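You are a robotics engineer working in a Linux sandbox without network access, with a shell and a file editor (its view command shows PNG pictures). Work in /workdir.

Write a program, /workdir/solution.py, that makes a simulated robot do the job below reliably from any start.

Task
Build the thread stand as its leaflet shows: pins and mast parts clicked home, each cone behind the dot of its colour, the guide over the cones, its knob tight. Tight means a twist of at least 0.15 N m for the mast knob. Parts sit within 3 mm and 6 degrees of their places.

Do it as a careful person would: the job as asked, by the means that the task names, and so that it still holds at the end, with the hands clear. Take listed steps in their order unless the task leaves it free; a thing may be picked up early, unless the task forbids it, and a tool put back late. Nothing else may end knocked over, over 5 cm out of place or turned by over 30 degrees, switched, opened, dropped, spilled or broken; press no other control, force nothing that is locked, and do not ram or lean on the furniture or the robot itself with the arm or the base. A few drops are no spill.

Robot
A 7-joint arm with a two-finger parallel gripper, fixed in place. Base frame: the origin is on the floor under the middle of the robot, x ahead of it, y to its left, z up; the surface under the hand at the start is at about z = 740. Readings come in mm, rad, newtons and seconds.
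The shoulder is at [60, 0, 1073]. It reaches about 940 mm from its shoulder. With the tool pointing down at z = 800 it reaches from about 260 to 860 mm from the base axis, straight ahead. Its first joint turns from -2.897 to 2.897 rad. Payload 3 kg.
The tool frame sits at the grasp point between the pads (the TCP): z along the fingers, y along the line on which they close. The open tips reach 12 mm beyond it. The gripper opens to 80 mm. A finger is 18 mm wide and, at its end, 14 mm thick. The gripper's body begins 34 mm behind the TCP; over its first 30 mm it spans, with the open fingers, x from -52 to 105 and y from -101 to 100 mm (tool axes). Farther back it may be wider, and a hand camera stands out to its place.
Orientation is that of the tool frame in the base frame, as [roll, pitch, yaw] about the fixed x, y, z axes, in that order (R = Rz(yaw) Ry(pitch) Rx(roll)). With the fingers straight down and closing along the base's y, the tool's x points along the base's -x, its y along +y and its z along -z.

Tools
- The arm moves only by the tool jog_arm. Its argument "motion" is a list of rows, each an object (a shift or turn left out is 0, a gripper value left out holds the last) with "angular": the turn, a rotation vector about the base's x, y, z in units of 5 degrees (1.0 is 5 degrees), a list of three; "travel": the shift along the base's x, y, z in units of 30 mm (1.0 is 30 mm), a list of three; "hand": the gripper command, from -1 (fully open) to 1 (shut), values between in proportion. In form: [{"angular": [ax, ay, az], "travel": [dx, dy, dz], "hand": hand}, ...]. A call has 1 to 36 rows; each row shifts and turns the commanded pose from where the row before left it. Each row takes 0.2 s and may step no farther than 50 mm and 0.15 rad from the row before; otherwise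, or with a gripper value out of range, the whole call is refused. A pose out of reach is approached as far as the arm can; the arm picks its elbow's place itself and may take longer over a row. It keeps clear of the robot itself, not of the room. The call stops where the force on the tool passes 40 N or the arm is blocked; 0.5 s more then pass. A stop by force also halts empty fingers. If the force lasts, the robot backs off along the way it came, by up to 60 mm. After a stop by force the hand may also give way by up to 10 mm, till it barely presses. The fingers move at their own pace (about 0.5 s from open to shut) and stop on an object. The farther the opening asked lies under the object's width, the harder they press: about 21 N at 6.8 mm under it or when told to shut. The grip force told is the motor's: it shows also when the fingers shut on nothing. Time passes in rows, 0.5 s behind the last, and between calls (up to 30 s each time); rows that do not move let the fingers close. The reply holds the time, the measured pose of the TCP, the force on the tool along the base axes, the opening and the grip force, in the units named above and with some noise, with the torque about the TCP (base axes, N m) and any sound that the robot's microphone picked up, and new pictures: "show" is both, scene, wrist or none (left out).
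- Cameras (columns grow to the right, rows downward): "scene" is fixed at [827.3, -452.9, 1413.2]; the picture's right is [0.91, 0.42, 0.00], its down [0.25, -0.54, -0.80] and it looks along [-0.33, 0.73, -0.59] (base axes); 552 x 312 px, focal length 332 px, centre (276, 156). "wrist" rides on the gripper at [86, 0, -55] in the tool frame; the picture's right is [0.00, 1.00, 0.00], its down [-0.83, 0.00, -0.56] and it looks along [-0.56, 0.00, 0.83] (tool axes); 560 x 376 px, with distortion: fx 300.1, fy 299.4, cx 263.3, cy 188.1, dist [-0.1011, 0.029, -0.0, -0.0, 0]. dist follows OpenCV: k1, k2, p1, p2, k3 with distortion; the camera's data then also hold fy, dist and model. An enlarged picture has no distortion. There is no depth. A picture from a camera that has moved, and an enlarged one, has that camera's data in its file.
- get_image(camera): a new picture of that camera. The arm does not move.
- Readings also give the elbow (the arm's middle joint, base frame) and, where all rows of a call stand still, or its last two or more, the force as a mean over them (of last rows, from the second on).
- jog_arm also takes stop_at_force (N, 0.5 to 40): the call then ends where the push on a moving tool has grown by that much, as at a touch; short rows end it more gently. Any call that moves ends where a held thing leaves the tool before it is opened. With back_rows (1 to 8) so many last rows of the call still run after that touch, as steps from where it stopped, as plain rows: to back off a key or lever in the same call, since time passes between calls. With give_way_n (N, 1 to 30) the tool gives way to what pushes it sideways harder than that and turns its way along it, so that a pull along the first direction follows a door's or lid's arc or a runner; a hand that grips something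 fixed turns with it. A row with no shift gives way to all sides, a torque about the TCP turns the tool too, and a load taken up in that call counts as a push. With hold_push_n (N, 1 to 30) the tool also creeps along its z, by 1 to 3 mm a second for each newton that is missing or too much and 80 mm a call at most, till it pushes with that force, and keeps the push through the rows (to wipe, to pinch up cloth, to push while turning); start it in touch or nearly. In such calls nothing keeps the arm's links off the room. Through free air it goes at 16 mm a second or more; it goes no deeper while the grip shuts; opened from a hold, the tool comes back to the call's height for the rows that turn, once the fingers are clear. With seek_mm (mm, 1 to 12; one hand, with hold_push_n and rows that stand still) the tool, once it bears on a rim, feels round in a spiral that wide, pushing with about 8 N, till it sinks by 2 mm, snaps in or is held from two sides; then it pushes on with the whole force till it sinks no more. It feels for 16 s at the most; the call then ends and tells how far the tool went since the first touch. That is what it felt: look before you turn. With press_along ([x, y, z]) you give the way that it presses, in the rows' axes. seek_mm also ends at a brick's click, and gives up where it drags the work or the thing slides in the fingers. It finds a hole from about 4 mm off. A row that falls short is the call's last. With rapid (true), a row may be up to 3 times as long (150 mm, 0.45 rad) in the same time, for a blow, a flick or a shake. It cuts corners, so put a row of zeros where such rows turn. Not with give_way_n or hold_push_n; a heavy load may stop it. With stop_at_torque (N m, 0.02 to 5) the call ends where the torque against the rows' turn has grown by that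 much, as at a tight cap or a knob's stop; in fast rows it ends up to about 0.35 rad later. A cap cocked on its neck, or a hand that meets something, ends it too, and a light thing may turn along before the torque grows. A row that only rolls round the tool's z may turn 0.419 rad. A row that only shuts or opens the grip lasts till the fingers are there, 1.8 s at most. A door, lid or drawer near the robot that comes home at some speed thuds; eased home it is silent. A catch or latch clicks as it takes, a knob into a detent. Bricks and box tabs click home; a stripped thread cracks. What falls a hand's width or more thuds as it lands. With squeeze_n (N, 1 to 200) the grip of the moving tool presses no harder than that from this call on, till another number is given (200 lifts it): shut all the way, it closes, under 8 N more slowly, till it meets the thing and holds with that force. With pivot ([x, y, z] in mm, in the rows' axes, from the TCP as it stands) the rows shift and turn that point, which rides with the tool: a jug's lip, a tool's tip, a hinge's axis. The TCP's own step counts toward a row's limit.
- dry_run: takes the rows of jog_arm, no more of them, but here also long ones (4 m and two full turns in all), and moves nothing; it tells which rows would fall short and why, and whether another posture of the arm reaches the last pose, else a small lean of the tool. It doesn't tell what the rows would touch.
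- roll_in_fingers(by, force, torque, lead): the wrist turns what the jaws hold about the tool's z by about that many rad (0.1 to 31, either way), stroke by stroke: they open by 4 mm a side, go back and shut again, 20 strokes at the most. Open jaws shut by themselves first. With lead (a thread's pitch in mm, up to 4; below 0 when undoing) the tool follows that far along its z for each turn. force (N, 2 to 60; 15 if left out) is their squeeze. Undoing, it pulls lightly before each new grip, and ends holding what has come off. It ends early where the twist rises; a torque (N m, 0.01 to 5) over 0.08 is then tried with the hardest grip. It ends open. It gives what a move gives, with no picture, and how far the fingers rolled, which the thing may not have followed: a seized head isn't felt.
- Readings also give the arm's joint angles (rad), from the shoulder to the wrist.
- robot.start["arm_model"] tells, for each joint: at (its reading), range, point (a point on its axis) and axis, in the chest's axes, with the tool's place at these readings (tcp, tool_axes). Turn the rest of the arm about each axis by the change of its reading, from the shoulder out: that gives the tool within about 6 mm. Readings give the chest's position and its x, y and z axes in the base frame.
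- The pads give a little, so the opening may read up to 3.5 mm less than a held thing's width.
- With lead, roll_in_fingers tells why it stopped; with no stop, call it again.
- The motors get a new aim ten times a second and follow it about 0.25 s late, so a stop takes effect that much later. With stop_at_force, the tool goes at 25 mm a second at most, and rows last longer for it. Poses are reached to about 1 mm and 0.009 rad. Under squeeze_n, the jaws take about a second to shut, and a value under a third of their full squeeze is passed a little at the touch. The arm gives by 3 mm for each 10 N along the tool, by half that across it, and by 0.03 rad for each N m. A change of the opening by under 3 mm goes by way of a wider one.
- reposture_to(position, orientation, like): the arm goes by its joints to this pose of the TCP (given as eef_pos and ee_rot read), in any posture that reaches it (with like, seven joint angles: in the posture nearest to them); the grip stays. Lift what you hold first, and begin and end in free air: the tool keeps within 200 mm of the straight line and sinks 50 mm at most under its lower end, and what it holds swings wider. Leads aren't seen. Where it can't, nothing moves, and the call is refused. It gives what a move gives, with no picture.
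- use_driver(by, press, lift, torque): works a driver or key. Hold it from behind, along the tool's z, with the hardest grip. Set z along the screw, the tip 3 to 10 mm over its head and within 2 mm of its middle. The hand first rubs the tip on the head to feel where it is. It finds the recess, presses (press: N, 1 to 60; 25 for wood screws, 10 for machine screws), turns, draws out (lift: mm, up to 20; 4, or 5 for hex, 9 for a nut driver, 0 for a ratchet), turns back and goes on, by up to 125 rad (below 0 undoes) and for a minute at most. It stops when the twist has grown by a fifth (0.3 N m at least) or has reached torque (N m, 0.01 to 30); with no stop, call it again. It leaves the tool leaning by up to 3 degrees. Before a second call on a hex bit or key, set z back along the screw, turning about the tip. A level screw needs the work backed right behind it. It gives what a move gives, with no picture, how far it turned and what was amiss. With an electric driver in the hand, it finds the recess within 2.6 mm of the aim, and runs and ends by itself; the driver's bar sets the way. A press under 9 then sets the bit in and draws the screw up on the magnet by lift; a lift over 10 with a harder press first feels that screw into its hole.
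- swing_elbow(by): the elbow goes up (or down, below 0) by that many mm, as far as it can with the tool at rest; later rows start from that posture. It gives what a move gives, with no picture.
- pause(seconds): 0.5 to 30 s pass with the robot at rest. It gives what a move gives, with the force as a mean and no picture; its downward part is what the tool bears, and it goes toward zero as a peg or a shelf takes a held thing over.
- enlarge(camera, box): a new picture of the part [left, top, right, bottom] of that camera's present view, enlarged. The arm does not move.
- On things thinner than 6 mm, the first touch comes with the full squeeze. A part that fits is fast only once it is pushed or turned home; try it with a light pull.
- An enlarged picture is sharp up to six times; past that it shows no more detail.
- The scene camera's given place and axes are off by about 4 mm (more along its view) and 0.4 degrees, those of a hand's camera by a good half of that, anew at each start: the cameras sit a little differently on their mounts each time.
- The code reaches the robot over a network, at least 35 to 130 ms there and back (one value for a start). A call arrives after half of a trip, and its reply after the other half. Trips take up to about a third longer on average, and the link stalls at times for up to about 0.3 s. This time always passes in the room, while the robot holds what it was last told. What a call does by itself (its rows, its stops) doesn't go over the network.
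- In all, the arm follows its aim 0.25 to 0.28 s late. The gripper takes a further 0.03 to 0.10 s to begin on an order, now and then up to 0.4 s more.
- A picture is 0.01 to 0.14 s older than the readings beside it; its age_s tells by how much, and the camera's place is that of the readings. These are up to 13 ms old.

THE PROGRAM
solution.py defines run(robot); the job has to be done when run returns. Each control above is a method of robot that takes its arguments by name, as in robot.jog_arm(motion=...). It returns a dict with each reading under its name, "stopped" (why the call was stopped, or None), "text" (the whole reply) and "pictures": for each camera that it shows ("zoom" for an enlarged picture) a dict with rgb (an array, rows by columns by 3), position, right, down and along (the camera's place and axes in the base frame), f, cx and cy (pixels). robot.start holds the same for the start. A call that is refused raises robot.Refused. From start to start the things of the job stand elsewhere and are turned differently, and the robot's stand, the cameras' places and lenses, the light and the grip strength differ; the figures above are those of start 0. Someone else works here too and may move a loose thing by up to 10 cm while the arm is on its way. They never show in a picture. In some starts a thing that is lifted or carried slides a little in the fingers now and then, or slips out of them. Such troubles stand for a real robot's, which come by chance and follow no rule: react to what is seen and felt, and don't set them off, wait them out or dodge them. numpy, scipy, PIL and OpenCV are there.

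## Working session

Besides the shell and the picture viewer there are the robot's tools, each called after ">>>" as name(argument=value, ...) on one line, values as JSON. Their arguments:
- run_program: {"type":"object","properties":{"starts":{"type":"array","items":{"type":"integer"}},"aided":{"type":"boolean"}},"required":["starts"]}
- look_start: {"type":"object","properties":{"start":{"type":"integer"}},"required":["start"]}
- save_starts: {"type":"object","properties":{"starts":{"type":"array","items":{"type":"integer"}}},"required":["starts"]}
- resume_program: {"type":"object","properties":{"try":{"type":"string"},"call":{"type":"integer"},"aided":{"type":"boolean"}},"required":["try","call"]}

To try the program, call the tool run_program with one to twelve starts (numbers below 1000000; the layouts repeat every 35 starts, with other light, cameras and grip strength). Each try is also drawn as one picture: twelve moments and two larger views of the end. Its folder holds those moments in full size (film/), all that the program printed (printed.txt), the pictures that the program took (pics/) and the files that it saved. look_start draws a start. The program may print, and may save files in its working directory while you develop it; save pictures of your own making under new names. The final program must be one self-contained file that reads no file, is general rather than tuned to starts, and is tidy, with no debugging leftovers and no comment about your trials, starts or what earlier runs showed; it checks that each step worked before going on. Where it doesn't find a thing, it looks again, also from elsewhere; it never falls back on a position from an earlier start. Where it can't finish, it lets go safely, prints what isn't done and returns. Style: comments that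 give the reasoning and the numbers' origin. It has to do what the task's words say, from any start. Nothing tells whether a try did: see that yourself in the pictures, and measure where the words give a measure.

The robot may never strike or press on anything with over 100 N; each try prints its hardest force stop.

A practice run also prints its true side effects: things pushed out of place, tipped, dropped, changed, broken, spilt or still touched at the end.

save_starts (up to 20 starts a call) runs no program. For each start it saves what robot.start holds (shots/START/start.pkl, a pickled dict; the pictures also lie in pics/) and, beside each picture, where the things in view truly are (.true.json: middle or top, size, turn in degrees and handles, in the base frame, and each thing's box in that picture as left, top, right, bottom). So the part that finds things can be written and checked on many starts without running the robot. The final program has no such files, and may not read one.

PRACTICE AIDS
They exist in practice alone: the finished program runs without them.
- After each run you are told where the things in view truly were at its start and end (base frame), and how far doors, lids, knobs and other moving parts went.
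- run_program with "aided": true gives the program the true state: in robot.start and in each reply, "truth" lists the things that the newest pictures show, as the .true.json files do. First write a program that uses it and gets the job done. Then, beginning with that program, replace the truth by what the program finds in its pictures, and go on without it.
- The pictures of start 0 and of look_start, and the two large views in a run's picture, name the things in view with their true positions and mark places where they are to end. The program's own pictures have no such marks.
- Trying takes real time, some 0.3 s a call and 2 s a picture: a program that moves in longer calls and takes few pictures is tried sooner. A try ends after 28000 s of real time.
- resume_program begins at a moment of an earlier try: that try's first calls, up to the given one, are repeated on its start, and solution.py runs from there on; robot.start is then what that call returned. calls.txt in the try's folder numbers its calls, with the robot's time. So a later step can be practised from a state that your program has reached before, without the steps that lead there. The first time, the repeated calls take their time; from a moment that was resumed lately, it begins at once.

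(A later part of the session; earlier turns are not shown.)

```bash
cd /workdir; grep -vE "target|discover [0-4] " runs/030_start30/trace.txt | cut -c1-170 | awk '!/NONE/ || n++<6' | head -150
```

```text
  [12 12s] SHORT row 1 [0.25, -0.45, 0.27, 2.84, 0.09, 0.62, 0.42]
== 0 pin None cpu 58 ['218', '157']
  [41 43s] plan 5 pin 0  PLATE roll -102 tilt 0 side -0 pitch 0 open 23 0.7s
  [44 76s] locate 6 PIN 1 q0.75 [199.   69.1 -19.7] d [ 0.2 -0.3 -0. ] tilt 0.0 TRUE [-0.6  0.9 -0.3] 0 -90.0 y89
  [44 76s] plan 7 pin 0.0  PLATE roll 30 tilt 5 side -0 pitch -5 open 23 0.6s
  [47 80s] locate 8 PIN 1 q0.71 [199.   69.5 -19.7] d [ 0.4  0.  -0. ] tilt 0.0 TRUE [-1.   0.9 -0.3] 0 -90.0 y-69
  [47 80s] locate 9 PIN 2 q0.73 [199.1  69.4 -19.7] d [-0.1 -0.1  0. ] tilt 0.0 TRUE [-0.9  1.  -0.3] 0 -90.0 y45
  [47 80s] plan 10 pin 0.0  PLATE roll 37 tilt 5 side -0 pitch -5 open 23 0.5s
  [57 91s] held 11 q67/72 foot [ -9.4  -0.6 102.2] d [-0.9 -0.4 -0.1] turn 0.6 w8.7 TRUE [0.6 0.9 0.4] 0 -90.0 y-108
  [60 94s] DEV DROP row 2 of 7 [113.8  47.4 126. ]
pin: the held thing left the tool
  [68 102s] held 12 q61/77 foot [-12.1  -0.7 124.4] d [-2.7 -0.1 22.1] turn 0.3 w8.4 TRUE [ 0.9  0.7 -3.6] 1 -49.0 y179
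  [74 107s] held 14 q65/70 foot [-12.2  -0.7 124.3] d [-0.1 -0.  -0. ] turn 0.0 w8.4 TRUE [ 1.6  0.8 -3.2] 1 -49.0 y-75
  [84 119s] press 4 {}  foot [-101.3   -3.2    0.9] F [-0.8 -0.1  5.9] 
  [85 136s] press 8 {'rows': 36, 'seek_mm': 4}  foot [-101.9   -2.7   -1.5] F [-0.8  1.   6. ] 
  [86 138s] press 14 {}  foot [-102.1   -2.3   -1.6] F [ 0.5  1.  12.5] 
  [87 141s] press 20 {}  foot [-102.9   -1.5   -6.9] F [-1.8  2.6 18.6] 
pin: it didn't click
  [91 145s] SHORT row 1 [0.13, -0.51, 0.08, 2.61, -0.01, 1.09, -0.84]
  [99 153s] held 16 q77/78 foot [-12.5  -0.3 124.4] d [-0.4  0.4  0.1] turn 0.2 w8.2 TRUE [  2.9   0.9 -11.6] 2 -48.0 y-92
  [103 156s] held 18 q77/78 foot [-12.4  -0.5 124.4] d [ 0.1 -0.2  0. ] turn 0.1 w8.2 TRUE [  3.4   0.7 -11.2] 3 -48.0 y96
  [113 167s] press 4 {}  foot [-100.8   -4.6   -7. ] F [0.7 0.3 4.7] 
  [114 184s] press 8 {'rows': 36, 'seek_mm': 8}  foot [-95.9  -6.9  -8.6] F [ 1.3 -1.4  7.6] 
  [115 187s] press 14 {}  foot [-96.8  -6.   -8.6] F [ 1.5 -0.8 13.3] 
  [116 189s] press 20 {}  foot [-98.2  -5.3  -9.1] F [ 0.8  0.1 19.3] 
pin: it didn't click
  [118 192s] plan 20 pin 0.0  PLATE roll 41 tilt 0 side 0 pitch 0 open 23 0.5s
  [121 198s] ! jog_arm stopped in row 10: the force on the tool changed by as much as was asked; the commanded pose now lies on the row's line, as far along as the tool g
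  [123 202s] plan 21 pin 0  PLATE roll 41 tilt 0 side 0 pitch 0 open 23 0.3s
  [126 207s] locate 22 PIN 1 q0.68 [360.9 -70.7 -19.6] d [-1.6 -0.5  0. ] tilt 0.0 TRUE [-0.4  0.4 -0.4] 0 -103.0 y21
  [126 207s] plan 23 pin 0.0  PLATE roll 133 tilt 0 side 0 pitch 0 open 23 0.6s
  [129 210s] locate 24 PIN 1 q0.69 [360.9 -70.7 -19.6] d [0.  0.1 0. ] tilt 0.0 TRUE [-0.4  0.3 -0.4] 0 -103.0 y77
  [129 210s] locate 25 PIN 2 q0.70 [360.9 -70.7 -19.6] d [-0.  -0.1 -0. ] tilt 0.0 TRUE [-0.4  0.4 -0.4] 0 -103.0 y16
  [129 210s] plan 26 pin 0.0  PLATE roll 137 tilt 0 side 0 pitch 0 open 23 0.4s
  [137 219s] held 27 q66/70 foot [ -0.4  -0.8 103.7] d [-0.7 -0.7  0.1] turn 0.4 w8.2 TRUE [-0.9  1.3 -0.2] 0 -103.0 y-73
  [141 224s] held 28 q75/78 foot [ -0.4   0.2 104.2] d [0.1 1.  0.4] turn 0.2 w8.2 TRUE [-0.7  0.1 -0.5] 0 -50.0 y57
  [145 227s] held 30 q70/74 foot [ -0.6   0.1 103.6] d [-0.2 -0.1 -0.5] turn 0.1 w8.2 TRUE [-0.9 -0.1 -0.7] 0 -50.0 y-105
  [155 238s] press 4 {}  foot [-101.3   -5.3   -2.8] F [-0.4 -0.4  2.6] 
  [156 238s] ! jog_arm None heard: snap at [516.2 272.1 858.4] F [-1.4 -1.7 12.6] w 8.2 
  [156 241s] press 14 {} {'snap'} foot [-101.7   -3.8  -13.6] F [-1.4 -1.7 12.6] 
== 1 pin None cpu 65 ['218', '158']
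  [158 244s] plan 32 pin 0  PLATE roll 158 tilt 5 side -0 pitch 5 open 23 1.5s
  [161 249s] locate 33 PIN 1 q0.75 [248.8  68.9 -19.7] d [ 0.2 -0.2 -0. ] tilt 0.0 TRUE [-0.6  0.8 -0.3] 0 -90.0 y158
  [161 249s] plan 34 pin 0.0  PLATE roll 40 tilt 10 side -0 pitch -10 open 23 1.8s
  [164 253s] locate 35 PIN 1 q0.73 [248.6  69.2 -19.7] d [ 0.3  0.3 -0. ] tilt 0.0 TRUE [-0.9  0.5 -0.3] 0 -90.0 y148
  [164 253s] locate 36 PIN 2 q0.75 [248.6  69.1 -19.7] d [-0.1 -0.   0. ] tilt 0.0 TRUE [-0.8  0.5 -0.3] 0 -90.0 y86
  [164 253s] plan 37 pin 0.0  PLATE roll 31 tilt 5 side -0 pitch -5 open 23 1.7s
  [174 265s] held 38 q70/72 foot [ -8.   -0.8 101.8] d [ 0.4 -0.8  0. ] turn 0.3 w8.5 TRUE [ 0.5  1.2 -0.8] 0 -90.0 y-143
  [177 268s] DEV DROP row 4 of 7 [ 86.7  27.1 128.3]
pin: the held thing left the tool
  [183 274s] held 39 q64/74 foot [-10.   -1.3 124.6] d [-2.  -0.5 22.8] turn 0.1 w8.0 TRUE [ 0.8  1.2 -0.6] 0 -53.0 y150
  [189 279s] held 41 q69/73 foot [-10.2  -1.2 123.9] d [-0.2  0.1 -0.7] turn 0.2 w7.9 TRUE [ 0.7  0.8 -0.7] 0 -53.0 y-91
  [199 291s] press 4 {}  foot [-34.4  -4.5  -3.8] F [0.1 0.  2.4] 
  [200 291s] ! jog_arm stopped in row 36: it sank and bears again, or is held from two sides; the commanded pose is now the measured one heard: snap at [516.2 207.2 879. 
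  [200 299s] press 8 {'rows': 36, 'seek_mm': 4} {'snap'} foot [-36.1  -3.7 -13.7] F [-0.4  0.5 -0.2] stopped in row 36: it sank and bears again, or is held from two sides
  [201 302s] press 14 {} {'snap'} foot [-37.8  -1.7 -15.3] F [ 0.1  0.8 12.3] 
== 2 pin None cpu 69 ['218', '158']
  [203 305s] plan 43 pin 0  PLATE roll 104 tilt 0 side 0 pitch 0 open 23 0.8s
  [206 309s] locate 44 PIN 1 q0.73 [298.9  68.4 -19.7] d [-0.1 -0.2 -0. ] tilt 0.0 TRUE [-0.3  0.8 -0.3] 0 -90.0 y-107
  [206 309s] plan 45 pin 0.0  PLATE roll -74 tilt 0 side 0 pitch 0 open 23 0.5s
  [209 313s] locate 46 PIN 1 q0.72 [298.6  68.5 -19.7] d [ 0.1  0.3 -0. ] tilt 0.0 TRUE [-0.4  0.5 -0.3] 0 -90.0 y177
  [209 313s] locate 47 PIN 2 q0.74 [298.9  68.5 -19.7] d [ 0.  -0.3 -0. ] tilt 0.0 TRUE [-0.4  0.8 -0.3] 0 -90.0 y-176
  [209 313s] plan 48 pin 0.0  PLATE roll -80 tilt 0 side 0 pitch 0 open 23 0.3s
  [217 323s] held 49 q71/77 foot [ -0.6  -0.2 103.9] d [0.2 0.2 0.3] turn 0.2 w8.5 TRUE [ 1.1  0.3 -0.6] 0 -90.0 y-147
  [220 326s] DEV DROP row 3 of 7 [183.2  36.3 129.5]
pin: the held thing left the tool
  [232 342s] discover 50 pin True 1/1 [(142, 75, -15, 91)] [78, 77, 76, 40] 116s
  [235 374s] locate 51 PIN 1 q0.75 [158.3  16.5 -15.8] d [ 0.7  0.3 -1.5] tilt 87.1 TRUE [-1.3  1.9 -2.8] 90 -75.0 y15
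  [238 379s] locate 52 PIN 1 q0.92 [158.1  15.5 -16.8] d [-1.   0.2 -1. ] tilt 89.1 TRUE [-0.1  0.8  0.4] 90 -75.0 y15
  [238 379s] locate 53 PIN 2 q0.79 [158.   16.  -16.3] d [0.5 0.1 0.6] tilt 89.7 TRUE [-0.6  0.7  0.5] 90 -75.0 y16
  [238 379s] locate 54 PIN 2 q0.72 [157.9  16.  -16.5] d [ 0.   0.1 -0.3] tilt 89.6 TRUE [-0.7  0.6  0.6] 90 -75.0 y15
  [238 379s] plan 55 pin 0  None roll 12 tilt 15 side 1 pitch 75 open 23 0.3s
  [238 379s] plan 56 pin 0.0  PLATE roll 26 tilt 0 side 0 pitch 0 open 23 0.3s
  [238 379s] plan 57 pin 0  BOARD NONE 1.0s
  [238 379s] plan 58 pin 0.0  PLATE roll 1 tilt 0 side 0 pitch 0 open 23 0.3s
  [238 379s] plan 59 pin 0  BOARD NONE 1.0s
  [238 379s] plan 60 pin 0.0  PLATE roll 65 tilt 0 side 0 pitch 0 open 23 0.3s
  [238 379s] plan 61 pin 0  BOARD roll 12 tilt 15 side 1 pitch 75 open 23 0.7s
  [241 390s] locate 62 PIN 1 q0.78 [157.5  15.6 -16.7] d [-0.4  0.3 -0.2] tilt 89.2 TRUE [-0.3  0.5  0.3] 90 -75.0 y15
  [241 390s] plan 63 pin 0.0  BOARD roll 11 tilt 14 side -3 pitch 75 open 23 1.6s
  [243 396s] SHORT row 1 [0.52, 0.66, -0.45, 1.87, 0.23, 0.92, -0.3]
  [245 398s] locate 64 PIN 1 q1.05 [157.2  19.1 -10.1] d [3.5 0.4 6.6] tilt 94.8 TRUE [-3.6  0.2 -0.2] 90 -75.0 y15
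  [245 398s] locate 65 PIN 2 q0.81 [157.9  17.4 -13.6] d [-1.7 -0.7 -3.5] tilt 90.3 TRUE [-1.9  0.5 -1.5] 90 -75.0 y16
  [245 398s] plan 66 pin 0.0  BOARD NONE 1.0s
  [245 398s] plan 67 pin -3  BOARD NONE 1.3s
pin: it can't be taken where it is
  [248 404s] plan 68 pin 0  None roll 11 tilt 8 side 6 pitch 100 open 23 1.1s
  [248 404s] plan 69 pin 0.0  PLATE roll 11 tilt 0 side 0 pitch 0 open 23 0.6s
  [248 404s] plan 70 pin 0  BOARD NONE 2.0s
  [248 404s] plan 71 pin 0.0  PLATE roll -14 tilt 0 side 0 pitch 0 open 23 0.6s
  [248 404s] plan 72 pin 0  BOARD NONE 2.1s
  [248 404s] plan 73 pin 0.0  PLATE roll 65 tilt 0 side 0 pitch 0 open 23 0.9s
  [248 404s] plan 91 pin 0.0  BOARD roll 119 tilt 25 side 0 pitch -65 open 23 2.7s
  [248 404s] plan 92 pin 0  BOARD roll 11 tilt 12 side 6 pitch 85 open 23 1.2s
  [251 429s] locate 93 PIN 1 q0.68 [157.7  16.2 -15. ] d [-2.9 -0.5 -5. ] tilt 90.0 TRUE [-0.8  0.3 -0.4] 90 -75.0 y16
  [251 429s] plan 94 pin 0.0  BOARD roll 12 tilt 12 side 6 pitch 80 open 23 1.5s
  [253 436s] SHORT row 1 [0.23, 0.58, -0.19, 1.92, 0.23, 0.86, -0.39]
  [255 439s] locate 95 PIN 1 q1.04 [158.1  18.3 -12.1] d [ 2.  -0.4  2.9] tilt 93.0 TRUE [-2.7  0.4 -0.1] 90 -75.0 y16
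  [255 439s] locate 96 PIN 2 q0.89 [157.5  16.2 -22.3] d [ -2.    0.5 -10.2] tilt 86.9 TRUE [-0.8  0.5  3.5] 90 -75.0 y15
  [255 439s] plan 97 pin 0.0  BOARD roll 12 tilt 13 side -4 pitch 80 open 23 1.1s
  [258 442s] locate 98 PIN 1 q1.02 [156.6  20.5  -8.6] d [2.2 1.5 3.6] tilt 96.5 TRUE [-4.8 -0.2  0. ] 90 -75.0 y15
  [258 442s] locate 99 PIN 2 q0.74 [157.9  16.2 -10.5] d [-4.3 -1.4 -1.9] tilt 92.5 TRUE [-0.8  0.6 -2.3] 90 -75.0 y16
  [258 442s] plan 100 pin 0.0  BOARD roll 11 tilt 8 side 4 pitch 90 open 23 1.0s
  [263 450s] press 2 {'rows': 6}  foot [132.7 114.5  -9.6] F [-0.4 -0.3  2.8] 
  [267 454s] held 101 q54/70 foot [95.7 -0.6 12.9] d [-0.8 -0.4  3.1] turn 0.6 w8.2 TRUE [ 6.1  1.3 -3.2] 91 -80.0 y15
  [270 462s] ! jog_arm stopped in row 7: the force on the tool changed by as much as was asked; the commanded pose now lies on the row's line, as far along as the tool go
  [272 465s] plan 102 pin 0  None roll -61 tilt 25 side -0 pitch 65 open 23 0.8s
  [272 465s] plan 103 pin 0.0  PLATE roll -64 tilt 0 side -0 pitch 0 open 23 0.7s
  [272 465s] plan 105 pin 0.0  PLATE roll -59 tilt 0 side -0 pitch 0 open 23 0.7s
  [272 465s] plan 106 pin 0  BOARD roll 119 tilt 25 side 0 pitch -65 open 23 4.2s
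  [274 473s] SHORT row 1 [-0.03, -0.36, -0.38, 2.84, -0.03, 0.73, 0.95]
  [276 476s] locate 107 PIN 1 q0.63 [ 256.1 -132.8    9.6] d [-4.   2.7 24.7] tilt 102.8 TRUE [ -1.9   0.8 -11.5] 90 0.0 y-88
  [276 476s] plan 108 pin 0.0  BOARD roll 121 tilt 28 side -0 pitch -75 open 23 5.4s
  [278 484s] SHORT row 1 [-0.24, 0.27, -0.41, 2.5, 0.66, 0.84, -2.81]
  [280 486s] locate 109 PIN 1 q0.93 [ 255.4 -132.3  -15.5] d [  0.5   0.7 -25.1] tilt 89.6 TRUE [-0.8  1.6 -0.5] 90 0.0 y-90
  [280 486s] locate 110 PIN 2 q0.80 [ 253.3 -132.4  -16.3] d [-0.2  2.  -0.8] tilt 89.9 TRUE [-0.6 -0.4  0.6] 90 0.0 y-90
pin: it can't be taken where it is
  [283 491s] plan 114 pin 0  PLATE roll 124 tilt 0 side 0 pitch 0 open 23 0.9s
  [286 496s] locate 115 PIN 1 q0.79 [348.7  68.6 -19.7] d [ 0.3 -0.  -0. ] tilt 0.0
  [286 496s] plan 116 pin 0.0  PLATE roll 6 tilt 0 side 0 pitch 0 open 23 0.6s
  [289 499s] locate 117 PIN 1 q0.75 [348.8  68.7 -19.7] d [ 0.1 -0.1 -0. ] tilt 0.0
  [289 499s] locate 118 PIN 2 q0.79 [348.7  68.7 -19.7] d [-0.1  0.   0. ] tilt 0.0
  [289 499s] plan 119 pin 0.0  PLATE roll 0 tilt 0 side 0 pitch 0 open 23 0.5s
  [299 510s] held 120 q72/73 foot [  0.4   0.  101.1] d [-0.  -0.4 -1.6] turn 0.3 w8.5
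  [303 515s] held 121 q71/72 foot [  1.1  -0.6 101.1] d [ 0.7 -0.6  0. ] turn 0.4 w8.5
  [307 518s] held 123 q59/63 foot [  1.4  -0.6 101.2] d [0.4 0.  0.1] turn 0.2 w8.5
  [317 530s] press 4 {}  foot [30.8 -5.4 -1.1] F [ 0.  -0.5  1.7] 
  [318 530s] ! jog_arm None heard: snap at [516.9 141.3 857.6] F [-0.4 -1.3 14.5] w 8.5 
  [318 533s] press 14 {} {'snap'} foot [ 30.5  -4.1 -12.1] F [-0.4 -1.3 14.5] 
== 3 pin None cpu 174 ['218', '160']
  [320 536s] plan 126 pin 0 AWK None roll -45 tilt 10 side 5 pitch 80 open 29 2.2s
  [323 542s] locate 127 PIN 1 q0.63 [ 254.7 -131.7  -15.8] d [ 0.7 -1.4  0.5] tilt 89.6 TRUE [-1.   0.9 -0.1] 90 0.0 y-90
  [323 542s] plan 128 pin 0.0 AWK None roll -61 tilt 20 side -1 pitch 70 open 23 3.0s
  [326 551s] locate 129 PIN 1 q0.79 [ 253.8 -133.   -15.1] d [-1.4  0.9  0.6] tilt 90.0 TRUE [-0.1  0.  -0.4] 90 0.0 y-90
  [326 551s] locate 130 PIN 2 q0.56 [ 254.6 -133.   -15.1] d [ 0.  -0.8  0. ] tilt 90.0 TRUE [-0.2  0.8 -0.4] 90 0.0 y-90
  [326 551s] plan 131 pin 0.0 AWK None roll -61 tilt 20 side -1 pitch 70 open 23 3.3s
  [328 555s] SHORT row 1 [-0.0, 0.3, -0.55, 2.57, 0.74, 0.67, 0.36]
  [332 562s] press 2 {'rows': 6}  foot [ 353.4 -132.1   -4.5] F [-0.1  0.5  3.4] 
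  [336 565s] held 132 q64/69 foot [88.9 -0.2 44.6] d [-0.2 -0.   0.7] turn 0.2 w8.0 TRUE [ 1.3 -0.3 -0.3] 90 1.0 y-89
  [336 565s] plan 133 pin 0.0  PLATE roll -64 tilt 0 side -0 pitch 0 open 23 0.6s
  [336 565s] plan 134 pin 0.0  PLATE roll -59 tilt 0 side -0 pitch 0 open 23 0.5s
  [336 565s] plan 135 pin 0.0  PLATE roll -55 tilt 0 side 0 pitch 0 open 23 0.5s
pin: no free way
  [338 569s] plan 136 pin 0.0  PLATE roll -64 tilt 0 side -0 pitch 0 open 23 0.6s
  [338 569s] plan 137 pin 0.0  PLATE roll -59 tilt 0 side -0 pitch 0 open 23 0.4s
  [338 569s] plan 138 pin 0.0  PLATE roll -55 tilt 0 side 0 pitch 0 open 23 0.5s
pin: no free way
  [340 573s] plan 139 pin 0.0  PLATE roll -64 tilt 0 side -0 pitch 0 open 23 0.2s
  [340 573s] plan 140 pin 0.0  PLATE roll -59 tilt 0 side -0 pitch 0 open 23 0.2s
  [340 573s] plan 141 pin 0.0  PLATE roll -55 tilt 0 side 0 pitch 0 open 23 0.2s
```

```bash
cd /workdir; python3 dev/build.py; cat src/0_head.txt src/f_world.py src/j_bench.py
```

```text
"""Builds the thread stand of the leaflet with one arm and its hand camera.

The leaflet's order: four pins, four cone holders, four cones (each behind the dot of its colour), four caps,
the black mast, its extension, the guide and the knob.

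The program finds the base plate, trues the camera on the plate's holes and dots, and takes stock of the kit by
fitting the parts' edges to its pictures. For each step it looks at the part again from two sides, plans a grasp
from which the part can also be seated without the hand touching anything, sees how the part sits in the fingers,
and lines it up with its seat. Pins and mast parts count as home when they click or resist a pull, parts that
slide on when a picture shows them in place, the knob when it bears 0.25 N m. A part that has been moved or has
slipped is searched for; one that can't be taken as it lies is first righted on a free place of the board.
"""

class Thing:
    """A shape at a pose. doubt: how far off that pose may be."""

    def __init__(self, shape, T, doubt=0.0):
        self.shape, self.T, self.doubt = shape, T, doubt
        self.hue = None           # of a cone's thread
        self.credit = math.inf    # for how many more troubles a part that has strayed is believed in

    @property
    def middle(self):
        return carry(self.T, self.shape.middle)

    @property
    def toppled(self):
        return self.T[2, 2] < 0.7

    def meets(self, low, high):
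        """Whether its bounding box reaches into that one."""
        half = np.abs(self.T[:3, :3]) @ (self.shape.high - self.shape.low) / 2
        return bool((self.middle + half > low).all() and (self.middle - half < high).all())

    def distance(self, points):
        return self.shape.distance((points - self.T[:3, 3]) @ self.T[:3, :3])


def block(T, low, high, doubt=0.0):
    return Thing(Shape(boxes=[(low, high)], edged=False), T, doubt)


# The hand's body, the plug and the camera on it, and the wrist: low corner, high corner, room to keep.
HAND = [((-33, -102, -100), (33, 102, -34), 4), ((-53, -35, -110), (-33, 35, -45), 5),
        ((33, -32, -110), (107, 32, -44), 6), ((-60, -60, -260), (60, 60, -100), 15)]
HAND_SKIN = np.vstack([np.insert(box_skin(low, high, 9 + room / 2), 3, room, 1) for low, high, room in HAND])


@functools.lru_cache(100)
def hand_skin(opening):
    """Points on the hand, in the tool frame, each with the room that it needs."""
    fingers = np.vstack([box_skin(low, high, 5) for low, high in finger_boxes(opening)])
    return np.vstack([np.insert(fingers, 3, 1.0, 1), HAND_SKIN])


def rooms(T, skin, things):
    """For each thing, how much more room than they need the hand and forearm have with the tool at T, up to 20."""
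    points = np.vstack([carry(T, skin[:, :3]), forearm(T)])
    needs = np.r_[skin[:, 3], np.full(len(FOREARM), FOREARM_RADIUS)]
    low, high = (points - needs[:, None]).min(0) - 25, (points + needs[:, None]).max(0) + 25
    return np.array([min(20, (thing.distance(points) - needs).min() - thing.doubt) if thing.meets(low, high)
                     else 20 for thing in things])


def room(T, skin, things):
    return rooms(T, skin, things).min(initial=20)


def route(start, goal, skin, things):
    """Poses that lead to the goal: straight if that is free, else over the top at the lowest free height."""
    ends = [(T[:3, 3], rooms(T, skin, things) - 1) for T in (start, goal)]

    def free(A, B, upright):
        for T in between(A, B, 15):
            # The hand may be close to a thing at either end; on its way it gains room, up to 12.
            need = np.min([np.minimum(at_end, 1) if upright else at_end + 0.2 * np.linalg.norm(T[:3, 3] - end)
                           for end, at_end in ends], 0)
            if not reachable(T, 3) or (rooms(T, skin, things) < np.minimum(need, 12)).any():
                return False
        return True

    if free(start, goal, False):
        return [goal]
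    top = max(start[2, 3], goal[2, 3])
    # The way up and down is plumb, unless something overhangs an end.
    for slants in [Z], [Z] + [Z + 0.25 * turn(Z, by) @ X for by in range(0, 360, 45)]:
        for z in np.arange(top, max(top + 70, 1200), 25):
            exits = [[shifted(T, slant * (z - T[2, 3])) for slant in slants] for T in (start, goal)]
            up = next((T for T in exits[0] if free(start, T, True)), None)
            over = next((T for T in exits[1] if free(T, goal, True)), None)
            if up is not None and over is not None and free(up, over, False):
                return [up, over, goal]
    return None


def hidden(points, eye, things):
    """Which of the points the things hide from the eye."""
    covered = np.zeros(len(points), bool)
    if len(points):
        rays = points + np.r_[1.5:180:4, 190:300:20][:, None, None] * unit(eye - points)
        low, high = rays[[0, -1]].min((0, 1)), rays[[0, -1]].max((0, 1))
        for thing in things:
            if thing.meets(low, high):
                covered |= (thing.distance(rays) < -0.3).any(0)
    return covered


class Bench:
    """What is known of the things on the bench, and the looking that keeps it true."""

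    def __init__(self, arm):
        self.arm = arm
        self.plate = self.board = None
        self.frame = None             # the plate's pose as first found: x runs along the bench
        self.extent = [-410, 440]     # of the board and the loose parts along it
        self.floors = [block(pose(Z * BENCH), (-2000, -2000, -99), (2000, 2000, 0))]
        self.fixed, self.loose, self.built = [], [], []
        self.dots, self.phantoms = [], []
        self.load = None              # what the fingers hold, in the tool frame
        self.last_seen = None         # where to look first for a part that has gone
        self.vain = 0                 # how many hunts have found nothing

    def things(self, but=None):
        return [thing for thing in self.floors + self.fixed + self.loose + self.built if thing is not but]

    def bounds(self):
        """Walls may stand at the bench's ends: the hand goes no farther along it than the kit makes it."""
        places = [carry(np.linalg.inv(self.frame), thing.middle)[0] for thing in self.loose]
        self.extent = [min(places + self.extent), max(places + self.extent)]
        return [block(self.frame, (-2000, -900, -99), (self.extent[0] - 120, 900, 900)),
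                block(self.frame, (self.extent[1] + 120, -900, -99), (2000, 900, 900))]

    def skin(self, opening):
        """Points on the hand and on what it holds, while the fingers go to that opening."""
        skin = hand_skin(max(self.arm.opening, opening or 0))
        if self.load:
            return np.vstack([skin, np.insert(carry(self.load.T, self.load.shape.skin()), 3, 1.0, 1)])
        return skin

    def travel(self, goal, opening=None, step=45.0):
        way = route(self.arm.T, goal, self.skin(opening), self.things())
        if way is None:
            raise Trouble("no free way")
        self.arm.move(*way, opening=opening, step=step if len(way) == 1 else 45.0)
        self.arm.tidy_posture()

    def go_see(self, points, distance, dip, apart=()):
        """Take the camera to where it sees the points well, along a line apart from the given ones."""
        arm, target = self.arm, points.mean(0)
        options = []
        for heading, steep in lattice(range(0, 360, 15), range(dip - 32, min(dip + 17, 90), 8)):
            T = arm.facing(target, heading, steep, distance)
            if reachable(T):
                eye = arm.camera(T).eye
                options.append((abs(steep - dip) + 0.06 * abs(wrist_roll(T) - wrist_roll(arm.T))
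                                + 80 * hidden(points, eye, self.fixed + self.built + self.floors[2:]).mean()
                                + sum(max(0, 40 - angle(target - eye, line)) for line in apart), T))
        # The hand keeps over the tallest loose part, wherever that may have been put.
        cover = block(pose(Z * (BOARD_TOP + MAST.height)), (-2000, -2000, -99), (2000, 2000, 0))
        opening = None if self.load else 80
        obstacles, skin = self.things() + self.bounds() + [cover], self.skin(opening)
        failures = 0
        for _, T in sorted(options, key=lambda option: option[0]):
            if failures < 4 and room(T, skin, obstacles) > 5:
                try:
                    return self.travel(T, opening)
                except Trouble:
                    failures += 1
        raise Trouble("no place to look from")

    def look_at(self, thing, margin=14):
        return self.arm.look(around(thing.shape, thing.T, margin), self.things(but=thing))

    def strike(self, thing):
        """Take a loose part off the books: it has gone, or it never was more than a likeness."""
        self.loose.remove(thing)
        self.phantoms.append(thing)
        self.last_seen = thing.middle

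    def confirm(self, thing, views):
        """Bring a loose part's pose up to date, if it is still there."""
        T, quality = locate(thing, views[-1:], self.floors)
        if quality < CONVINCING:
            self.strike(thing)
            raise Trouble("it is not where it was")
        thing.T = T
        if len(views) > 1:
            # The earlier view fixes the range, unless the part was moved in between.
            T, quality = locate(thing, views, self.floors, span=2)
            if quality > CONVINCING and np.linalg.norm(T[:3, 3] - thing.T[:3, 3]) < 3:
                thing.T = T
        if thing.shape is KNOB and bore_shows(thing.T, views) < 0:
            thing.T = flipped(KNOB, thing.T)

    def inspect(self, thing):
        """Confirm a loose part by a close look from two sides."""
        views = []
        for _ in range(2):
            self.go_see(carry(thing.T, thing.shape.core), 270, 64, [thing.middle - view.eye for view in views])
            views.append(self.look_at(thing, 30))
            self.confirm(thing, views)
        if thing.shape in SLIM and thing.toppled:
            thing.T = locate(thing, views, self.floors, span=2, ends=True)[0]

    def find_plate(self):
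        """Sweep the hand camera round, starting where the scene camera is aimed."""
        arm = self.arm
        scene = Camera(arm.robot.start["pictures"]["scene"], np.zeros(6))
        aim = bearing(scene.on_level(scene.size / 2, BENCH) - SHOULDER)
        arm.move(shifted(arm.T, Z * max(0, BENCH + 320 - arm.place[2])))
        for by, radius in [(by, radius) for radius in (570, 450, 660) for by in (0, -30, 30, -60, 60)]:
            T = arm.facing(SHOULDER * (1, 1, 0) + turn(Z, aim + by) @ X * radius + Z * PLATE_TOP, aim + by, 70, 410)
            if reachable(T):
                arm.move(T)
                arm.tidy_posture()
                view = arm.look()
                plate = find_plate(view)
                if plate is not None:
                    return plate, view
        raise Trouble("the base plate is not to be seen")

    def overview(self, dip=80):
        """Wide pictures of the whole bench within reach."""
        views = []
        for x, y in ((-130, -90), (-370, -90), (-370, 130), (-130, 130),
                     (130, 130), (390, 130), (390, -90), (130, -90)):
            try:
                self.go_see(carry(self.frame, [(x, y, -20)]), 400, dip)
                views.append(self.arm.look())
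            except Trouble:
                continue
        return views

    def survey(self):
        """Find the plate, true the camera on it, then find everything else."""
        arm = self.arm
        T, first = self.find_plate()
        self.frame = T
        close = []
        for by, dip, distance in ((0, 88, 260), (55, 60, 300), (0, 48, 330), (-55, 60, 300)):
            goal = arm.facing(T[:3, 3], bearing(T[:3, 1]) + by, dip, distance)
            if reachable(goal, 5) and not arm.follow([goal]):
                arm.tidy_posture()
                close.append(arm.look(around(PLATE, T, 5)))
        # Until the leaflet is placed, the hand keeps above its height behind the plate.
        self.fixed = [block(T, (-900, 130, -99), (900, 900, 235))]
        views = [first] + self.overview()
        marks = carry(T, PLATE.creases[:, :3])
        arm.mount, T = calibrate(close + [view for view in views if view.shows(view.project(marks)).mean() > 0.8], T)
        arm.white = white_of(T, views)
        for view in views:
            view.remount(arm.mount)
            view.white = arm.white
        self.dots = [hue(carry(T, lattice(x + np.arange(-3, 4), [DOT_ROW], [0])), views) for x in PIN_PLACES]
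        self.plate, self.board = Thing(PLATE, T), Thing(BOARD, find_board(T, views))
        self.floors += [self.board, self.plate]
        # The leaflet's stand fills the room under its slanted face.
        self.fixed = [block(find_leaflet(self.board.T, views), LEAFLET.low, LEAFLET.high + 90 * Y, 3.0)]
        self.take_stock(views, self.spots(), [GUIDE, CONE, HOLDER, CAP, KNOB])
        self.stock_racks(views)
        if any(self.missing(part) for part in PARTS):
            self.take_stock(views + self.overview(dip=64), self.spots(), PARTS)

    def stock_racks(self, views):
        """Steel is faint from afar, but its racks aren't. Each slot gets a close look before it is emptied."""
        for rack, steel in ((PIN_RACK, PIN), (MAST_RACK, EXTENSION)):
            T = find_rack(rack, self.board.T, views, self.floors[2:])
            if T is not None:
                self.floors.append(Thing(rack, T, 1.0))
                for foot in (T @ pose(X * slot) for slot in rack.slots):
                    if rack is MAST_RACK and self.missing(MAST) and coloured(MAST, foot, views) > 0.55:
                        self.loose.append(Thing(MAST, shifted(foot, 3 * Z), 2.0))   # it hangs on its shoulder
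                    elif self.missing(steel):
                        self.loose.append(Thing(steel, foot, 2.0))

    def find_stand(self):
        """The plate lies loose: find it afresh by its dots, and with it all that is built on it."""
        for distance in (400, 480):
            self.go_see(carry(self.plate.T, lattice(PIN_PLACES, [DOT_ROW], [0])), distance, 60)
            T = find_plate(self.arm.look(), self.plate.T, self.built)
            if T is not None:
                motion = T @ np.linalg.inv(self.plate.T)
                if np.abs(carry(motion, around(PLATE, self.plate.T, 0)) - around(PLATE, self.plate.T, 0)).max() > 2:
                    for thing in [self.plate] + self.built:
                        thing.T = motion @ thing.T
                return

    def free_places(self, part, axes, things):
        """The three freest places on the board for a part turned that way, as offsets from the board."""
        hull = (part.hull - part.middle) @ axes.T
        spots = lattice(np.arange(-360, 361, 20.0), np.arange(-120, 121, 20.0), [-hull[:, 2].min()])
        spots = spots[box_distance(spots[:, None, :2] + hull[:, :2], BOARD.low[:2], BOARD.high[:2]).max(1) < -15]
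        points = carry(self.board.T, spots[:, None] + hull)
        # Tall neighbours are in the way of the hand's body, which is 100 wider than the fingers.
        gaps = np.min([thing.distance(points).min(1) - 40 * (thing.middle[2] > BOARD_TOP + 30) for thing in things], 0)
        worth = np.minimum(gaps, 70) - 0.1 * np.abs(np.hypot(*points[:, 0, :2].T) - 560)
        if part in SLIM:
            worth -= np.maximum(0, part.height + BOARD.low[1] - spots[:, 1])   # it may fall over, and off the bench
        worth[gaps < 20] = -np.inf
        for _ in range(3):
            best = worth.argmax()
            if worth[best] > -np.inf:
                yield spots[best] - axes @ part.middle
            worth[np.linalg.norm(spots - spots[best], axis=1) < 70] = -np.inf

    def spots(self, centre=None, radius=0.0):
        spots = carry(self.frame, lattice(np.arange(-570, 601, 30.0), np.arange(-220, 350, 30.0), [0]))
        return spots if centre is None else spots[np.linalg.norm((spots - centre)[:, :2], axis=1) < radius]

    def dot_of(self, thing):
        """The number of the dot whose colour a cone has; None for other parts."""
        return None if thing.hue is None else int(np.argmin(np.abs(wrap(thing.hue - np.array(self.dots)))))

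    def missing(self, part):
        return part.count - sum(thing.shape is part for thing in self.loose + self.built)

    def take_stock(self, views, spots, parts, fallen=False):
        """Add the parts that are missing from the books and show in these views."""
        for part in filter(self.missing, parts):
            for thing in discover(part, views, spots, self.floors, self.things(), self.missing(part), fallen,
                                  self.phantoms):
                self.loose.append(thing)
                thing.credit = 4 if fallen else math.inf
                if part is CONE:
                    thing.hue = hue(carry(thing.T, part.core), views)

    def look_around(self, centre):
        """Pictures of a stretch of bench from three sides."""
        centre = np.r_[centre[:2], BOARD_TOP + 30]
        views = []
        for dip in (80, 56, 56):
            self.go_see(centre[None], 310, dip, [centre - view.eye for view in views])
            views.append(self.arm.look())
        return views

    def hunt(self, part):
        """Look for a part that has gone: near where it was, then all over the bench."""
        known = len(self.loose)
        if self.missing(part) and self.last_seen is not None:
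            self.take_stock(self.look_around(self.last_seen), self.spots(self.last_seen, 190), [part], fallen=True)
        if self.missing(part):
            self.take_stock(self.overview(dip=72 - 8 * (self.vain % 3)), self.spots(), [part], fallen=True)
        if self.missing(part):
            # It may lie in a light that spoils its colour, or have been struck off wrongly: be less strict.
            self.vain += 1
            self.arm.leeway, self.phantoms = min(0.12, 0.04 * self.vain), []
            if self.vain > 7:
                raise Lost(f"a {part.name} is nowhere to be seen")
        for thing in self.loose[known:]:
            if part in SLIM and thing.toppled:
                self.inspect(thing)
```

```bash
cd /workdir; sed -n 1,330p src/k_job.py
```

```text
class Job:
    """Takes the parts one by one and seats them."""

    def __init__(self, robot):
        self.arm = Arm(robot)
        self.bench = Bench(self.arm)
        self.troubles = Trouble, robot.Refused
        self.steps = []
        self.avoid = []       # grasps that have failed in the present step
        self.reserved = []    # room that the hand will need in it
        self.slack = False    # whether the knob has been undone a little

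    # Choosing and taking a part

    def plan(self, thing, seat, least=0.0, things=None, awkward=False):
        bench = self.bench
        others = [other for other in (things or bench.things()) + bench.bounds()
                  if other is not thing and other not in bench.floors[:2]]
        return plan_grasp(thing, seat, bench.floors, others, wrist_roll(self.arm.T), self.avoid, least, awkward)

    def stopovers(self, thing, seat, least=0.0, things=None):
        """Seats on the free board from where a part is nearer to its own seat: righted, or better placed."""
        bench, part = self.bench, thing.shape
        things = [other for other in things or bench.things() if other is not thing]
        taken = bench.things(but=thing)[2:] + [step.thing for step in self.steps] + self.reserved
        goals = [seat]
        for tilt in [0] + part.lies[:1]:
            stops = []
            for yaw in range(0, 360, 45) if tilt or part is GUIDE else [0]:
                axes = turn(Z, yaw) @ turn(X, tilt)
                for place in bench.free_places(part, axes, taken):
                    stop = Seat(bench.board, place, 0, fall=6, axes=axes)
                    if angle(thing.T[:3, 2], Z) > tilt + 45 and part not in SLIM or any(
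                            self.plan(Thing(part, stop.T), goal, least, things) for goal in goals):
                        stops.append(stop)
                        yield stop
            # A slim part is laid down only so as to be taken by its top and stood up.
            goals = stops + [seat] * (part in SQUAT)

    def in_the_way(self, thing):
        """The loose neighbours that keep the hand from a part. Its room is kept free of them from then on."""
        bench = self.bench
        gaps = {other: math.dist(other.middle, thing.middle) for other in bench.loose if other.shape not in SLIM}
        near = sorted((other for other in gaps if other is not thing and gaps[other] < 200), key=gaps.get)
        for count in range(1, len(near) + 1):
            grasp = self.plan(thing, None, 0, [other for other in bench.things() if other not in near[:count]])
            if grasp:
                self.reserved = [block(grasp.T, (-60, -110, -200), (110, 110, 30))]
                way, skin = [backed(grasp.T, by) for by in (0, 25, APPROACH)], hand_skin(grasp.opening)
                return [other for other in near[:count] if min(room(T, skin, [other]) for T in way) < 2]
        return []

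    def moves(self, things, seat):
        """What might be done with these parts, best first, as (thing, where to, grasp or None if there is none)."""
        # Last of all, the margins give by 3 mm.
        for least in 0, -3:
            # A toppled part goes first: it may lie in the others' way.
            for toppled in True, False:
                group = [thing for thing in things if thing.toppled == toppled]
                # Taken lying, a slim part would hide its seat from the camera: it is stood up first.
                for thing in () if toppled and group and group[0].shape in SLIM else group:
                    yield thing, seat, self.plan(thing, seat, least)
                for thing in group:
                    for stop in self.stopovers(thing, seat) if self.plan(thing, None, least) else ():
                        yield thing, stop, self.plan(thing, stop, least)
            for thing in things:
                if thing.toppled or thing.shape in SQUAT:
                    yield thing, None, self.plan(thing, None, least, awkward=True)
        for thing in things:
            for other in self.in_the_way(thing):
                for stop in self.stopovers(other, self.outlook(other.shape)[0]):
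                    yield other, stop, self.plan(other, stop)

    def choose(self, step):
        """A loose part for this step, where it can be taken to (None: just out of its corner), and how."""
        bench = self.bench
        for _ in range(2):
            things = [thing for thing in bench.loose if thing.shape is step.part and bench.dot_of(thing) == step.dot]
            # A part that has strayed goes first: it may be in the others' way.
            things.sort(key=lambda thing: (thing.credit, np.linalg.norm(thing.middle - SHOULDER)))
            for thing, seat, grasp in self.moves(things, step.seat):
                if grasp:
                    return thing, seat, grasp
            for thing in things:
                bench.inspect(thing)
            bench.hunt(step.part)
        for thing in things:
            if thing.toppled or thing.shape.height < 40:
                self.coax(thing)
        raise Trouble("none is found that can be taken")

    def aim(self, thing, seat, grasp):
        """Look at the part from two sides, the second being where the grasp begins; give the final grasp."""
        arm, bench = self.arm, self.bench
        bench.go_see(carry(thing.T, thing.shape.core), 270, 64, [thing.middle - arm.camera(backed(grasp.T)).eye])
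        views = [bench.look_at(thing)]
        for _ in range(4):
            bench.confirm(thing, views)
            grasp = self.plan(thing, seat, awkward=not seat) or self.plan(thing, seat, -3, awkward=not seat)
            if not grasp:
                raise Trouble("it can't be taken where it is")
            start = backed(grasp.T)
            if len(views) > 1 and math.dist(start[:3, 3], arm.place) < 12 and angle(start[:3, 0], arm.T[:3, 0]) < 20:
                break
            bench.travel(start, grasp.opening)
            views = [views[0], bench.look_at(thing)]
        return grasp

    def fetch(self, thing, seat, grasp):
        """Take the part and lift it clear."""
        arm, bench, part = self.arm, self.bench, thing.shape
        try:
            grasp = self.aim(thing, seat, grasp)
            T = grasp.T
            bench.travel(backed(T, 32), grasp.opening, step=12)
            arm.settle(backed(T, 32), 1.0)
            if arm.follow([T], step=8, stop_at_force=8):
                if np.linalg.norm(arm.place - T[:3, 3]) > 3:
                    arm.move(backed(T), step=15)
                    raise Trouble("the fingers met something")
                T = shifted(T, 2 * Z)   # the tips have touched the ground
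            arm.settle(T)
            if grasp.grounded:
                arm.press(2, rows=6)
            load = Thing(part, np.linalg.inv(arm.T) @ shifted(thing.T, grasp.aside))
            load.hue = thing.hue
            if grasp.aside.any():
                arm.jog([{"hand": 1 - opening / 40} for opening in np.arange(grasp.opening, part.width, -4)])
            arm.grip(0)
            if abs(arm.opening - part.width) > 4:
                if arm.empty:
                    bench.strike(thing)
                arm.grip(grasp.opening)
                arm.move(backed(T), step=15)
                raise Trouble("the fingers missed it")
        except self.troubles:
            self.avoid.append(grasp.T)
            raise
        bench.loose.remove(thing)
        bench.load = load
        # Out of a rack, which is 21 deep, the way is along the part.
        arm.move(shifted(arm.T, 40 * (thing.T[:3, 2] if thing.T[2, 2] > 0.99 else Z)), step=10)
        if seat or thing.toppled:
            self.check_hold()

    def check_hold(self, *views):
        """See how the part sits in the fingers by now."""
        arm, load = self.arm, self.bench.load
        view = arm.look(around(load.shape, arm.T @ load.T, 12))
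        T = held(load, arm.T, [view, *views])
        if arm.empty or T is None:
            raise Trouble("it has left the fingers" if arm.empty else "it sits askew in the fingers")
        load.T = T

    # Seating it

    def release_plan(self, seat):
        bench = self.bench
        plan = plan_release(bench.load, seat, bench.things() + bench.bounds(), wrist_roll(self.arm.T))
        return plan and plan[1]

    def above(self, seat):
        """How far the load's foot is above its final height."""
        return (self.arm.T @ self.bench.load.T)[2, 3] - seat.T[2, 3]

    def sight(self, seat, gap):
        """Look at the load and the mouth of its seat, and true both poses; tell whether the seat showed."""
        arm, load, on = self.arm, self.bench.load, seat.on
        mouth = carry(seat.T, lattice((-16, 16), (-16, 16), seat.depth + np.array([-22, gap + 10])))
        view = arm.look(mouth, self.bench.things(but=on))
        self.check_hold(view)
        view.screen.append(Thing(load.shape, arm.T @ load.T))
        T, quality = refine(on.shape, on.T, [view], (0.5, 0.5, 0.05, 0.01, 0.01, 0.01), reach=(1.5, 1, 0.7, 0.5))
        if quality > 0.45 and np.linalg.norm(T[:3, 3] - on.T[:3, 3]) < 2:
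            on.T = T
        return quality > 0.3 or on.shape is EXTENSION   # the guide and the knob hide the stud

    def line_up(self, seat):
        """Bring the load just over its seat; give the tool pose for letting go."""
        arm, bench, load = self.arm, self.bench, self.bench.load
        end = self.release_plan(seat)
        if end is None:
            raise Trouble("it can't be seated the way it is held")
        end = np.linalg.inv(seat.T) @ end @ load.T

        def tool(gap=None):
            place = end if gap is None else pose(Z * (seat.depth + gap), end[:3, :3])
            return seat.T @ place @ np.linalg.inv(load.T)

        for again in (False, True):
            # High enough for a part that has slid down in the fingers on the way.
            bench.travel(tool(30))
            arm.settle(tool(30), 1.5, load.T[:3, 3])
            if self.sight(seat, 30) or again:
                break
            bench.find_stand()
        arm.settle(tool(max(12, self.above(seat) - seat.depth)), 1.5, load.T[:3, 3])
        if arm.follow([tool(6)], step=8, stop_at_force=6):
            # It touches early, so it hangs lower than the pictures said.
            load.T = np.linalg.inv(arm.T) @ shifted(arm.T @ load.T, Z * (seat.depth - self.above(seat)))
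            raise Trouble("it met its seat too early")
        if seat.push:
            self.sight(seat, 6)
        arm.settle(tool(4), 0.4 if seat.push else 0.7, load.T[:3, 3])
        return tool()

    def slide_on(self, seat):
        """Lower a part over its pin, as far as the hand has room."""
        arm = self.arm
        end = shifted(self.line_up(seat), 1.5 * Z)
        if arm.follow([end], step=8, stop_at_force=10) and arm.place[2] > end[2, 3] + 8:
            raise Trouble("it doesn't go over its pin")

    def is_fast(self):
        """Whether the load resists a light pull."""
        return bool(self.arm.follow([shifted(self.arm.T, 7 * Z)], step=4, stop_at_force=3)) and not self.arm.empty

    def push_in(self, seat, misses):
        """Touch lightly and push home what has gone in. After a miss, feel for the hole first, wider each time."""
        arm = self.arm
        self.line_up(seat)
        arm.heard.clear()
        arm.press(4)
        if misses and not arm.heard:
            arm.press(8, rows=36, seek_mm=min(4 * misses, 8))
        elif self.above(seat) > seat.depth - 2.5:
            raise Trouble("it stands on the rim")
        arm.press(seat.push)
        if self.bench.load.shape is GUIDE:
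            if abs(self.above(seat)) > 4:
                raise Trouble("it doesn't go over the square")
            return
        if not arm.heard and -8 < self.above(seat) < seat.depth - 4:
            arm.press(seat.push + 6)
        if arm.heard != {"snap"} and not (-8 < self.above(seat) < 2 and self.is_fast()):
            raise Trouble("it didn't click")

    def screw_on(self, seat):
        """Set the knob on its stud and run it down."""
        arm = self.arm
        self.line_up(seat)
        arm.press(4)
        if abs(self.above(seat) - seat.depth) > 4:
            raise Trouble("it missed its stud")
        # The stud takes 7 turns. Stiff within 3 of them, or never, the knob is cocked or beside it.
        if arm.tighten() < 19:
            arm.roll(by=-31)
            arm.grip(0)
            if not self.is_fast():
                raise Trouble("it doesn't run down and get tight")
            if not arm.tighten():
                self.let_go(seat.T[2, 3] + KNOB.height)
                raise Trouble("it is stuck on its stud")

    def let_go(self, clear):
        """Open just enough and rise until the fingertips are over that height."""
        arm, load = self.arm, self.bench.load
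        self.bench.load = None
        arm.heard.clear()
        arm.grip(load.shape.width + 10)
        arm.follow([shifted(arm.T, Z * max(10, clear + 30 - arm.place[2]))], step=15)
        if "pop" in arm.heard:
            # It has caught on a finger. Shut, the fingers either hold it again or find it gone.
            arm.grip(0)
            self.bench.load = load
            raise Trouble("it has come out again")

    def put_down(self, stops):
        """Set the load down, by touch, on the first of these stopovers that the hand can serve."""
        arm, bench, load = self.arm, self.bench, self.bench.load
        for stop in stops:
            end = self.release_plan(stop)
            if end is not None:
                break
        else:
            raise Trouble("there is no place to put it down")
        bench.travel(shifted(end, 35 * Z))
        arm.touch_down(end, 25)
        if arm.empty:
            raise Trouble("it has left the fingers")
        thing = Thing(load.shape, stop.T, 2.0)
        thing.hue, thing.credit = load.hue, 4
        self.let_go(carry(thing.T, load.shape.hull)[:, 2].max())
        bench.loose.append(thing)

    def seated(self, thing):
        """Whether the pictures show the part in its place; a second look is from elsewhere."""
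        bench, lines = self.bench, []
        for _ in range(3):
            view = bench.look_at(thing)
            T, quality = locate(thing, [view], span=4)
            if quality > CONVINCING and np.linalg.norm(T[:3, 3] - thing.T[:3, 3]) < 5:
                return True
            lines.append(thing.middle - view.eye)
            if len(lines) < 3:
                bench.go_see(carry(thing.T, thing.shape.core), 270, 48, lines)
        return False

    def seat_load(self, step, misses):
        """Put the load on its seat, let go and see that it has stayed there."""
        bench, part, seat, thing = self.bench, step.part, step.seat, step.thing
        if part is KNOB:
            self.screw_on(seat)
        elif seat.push:
            self.push_in(seat, misses)
        else:
            self.slide_on(seat)
        thing.T = seat.T
        self.let_go(seat.T[2, 3] + max(part.height, seat.depth))
        bench.built.append(thing)
        # What was pushed or turned home has been felt there; what is only slid on may have fallen beside its pin.
        if seat.push or self.seated(thing):
            return
        bench.built.remove(thing)
        count, bench.last_seen = len(bench.loose), thing.middle
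        bench.hunt(part)
        if len(bench.loose) > count:
            raise Trouble("it has fallen off")
        print(f"{part.name}: it is neither seen in its place nor anywhere else")
        bench.built.append(thing)

    def skew(self, guide):
        """By how many degrees the guide is turned against the row of pins."""
        bench = self.bench
        bench.find_stand()
        bench.go_see(carry(guide.T, GUIDE.core), 300, 72)
        view = bench.look_at(guide, 25)
        turns = [guide.T @ pose(axes=turn(Z, by)) for by in np.arange(-15, 15.1, 0.5)]
        fits = [refine(GUIDE, T, [view], (2, 2, 0.5, 1, 1, 2))
                for _, T in search(GUIDE, turns, lattice(range(-3, 4), range(-3, 4), [0.0]), [view], blur=0.8)]
```

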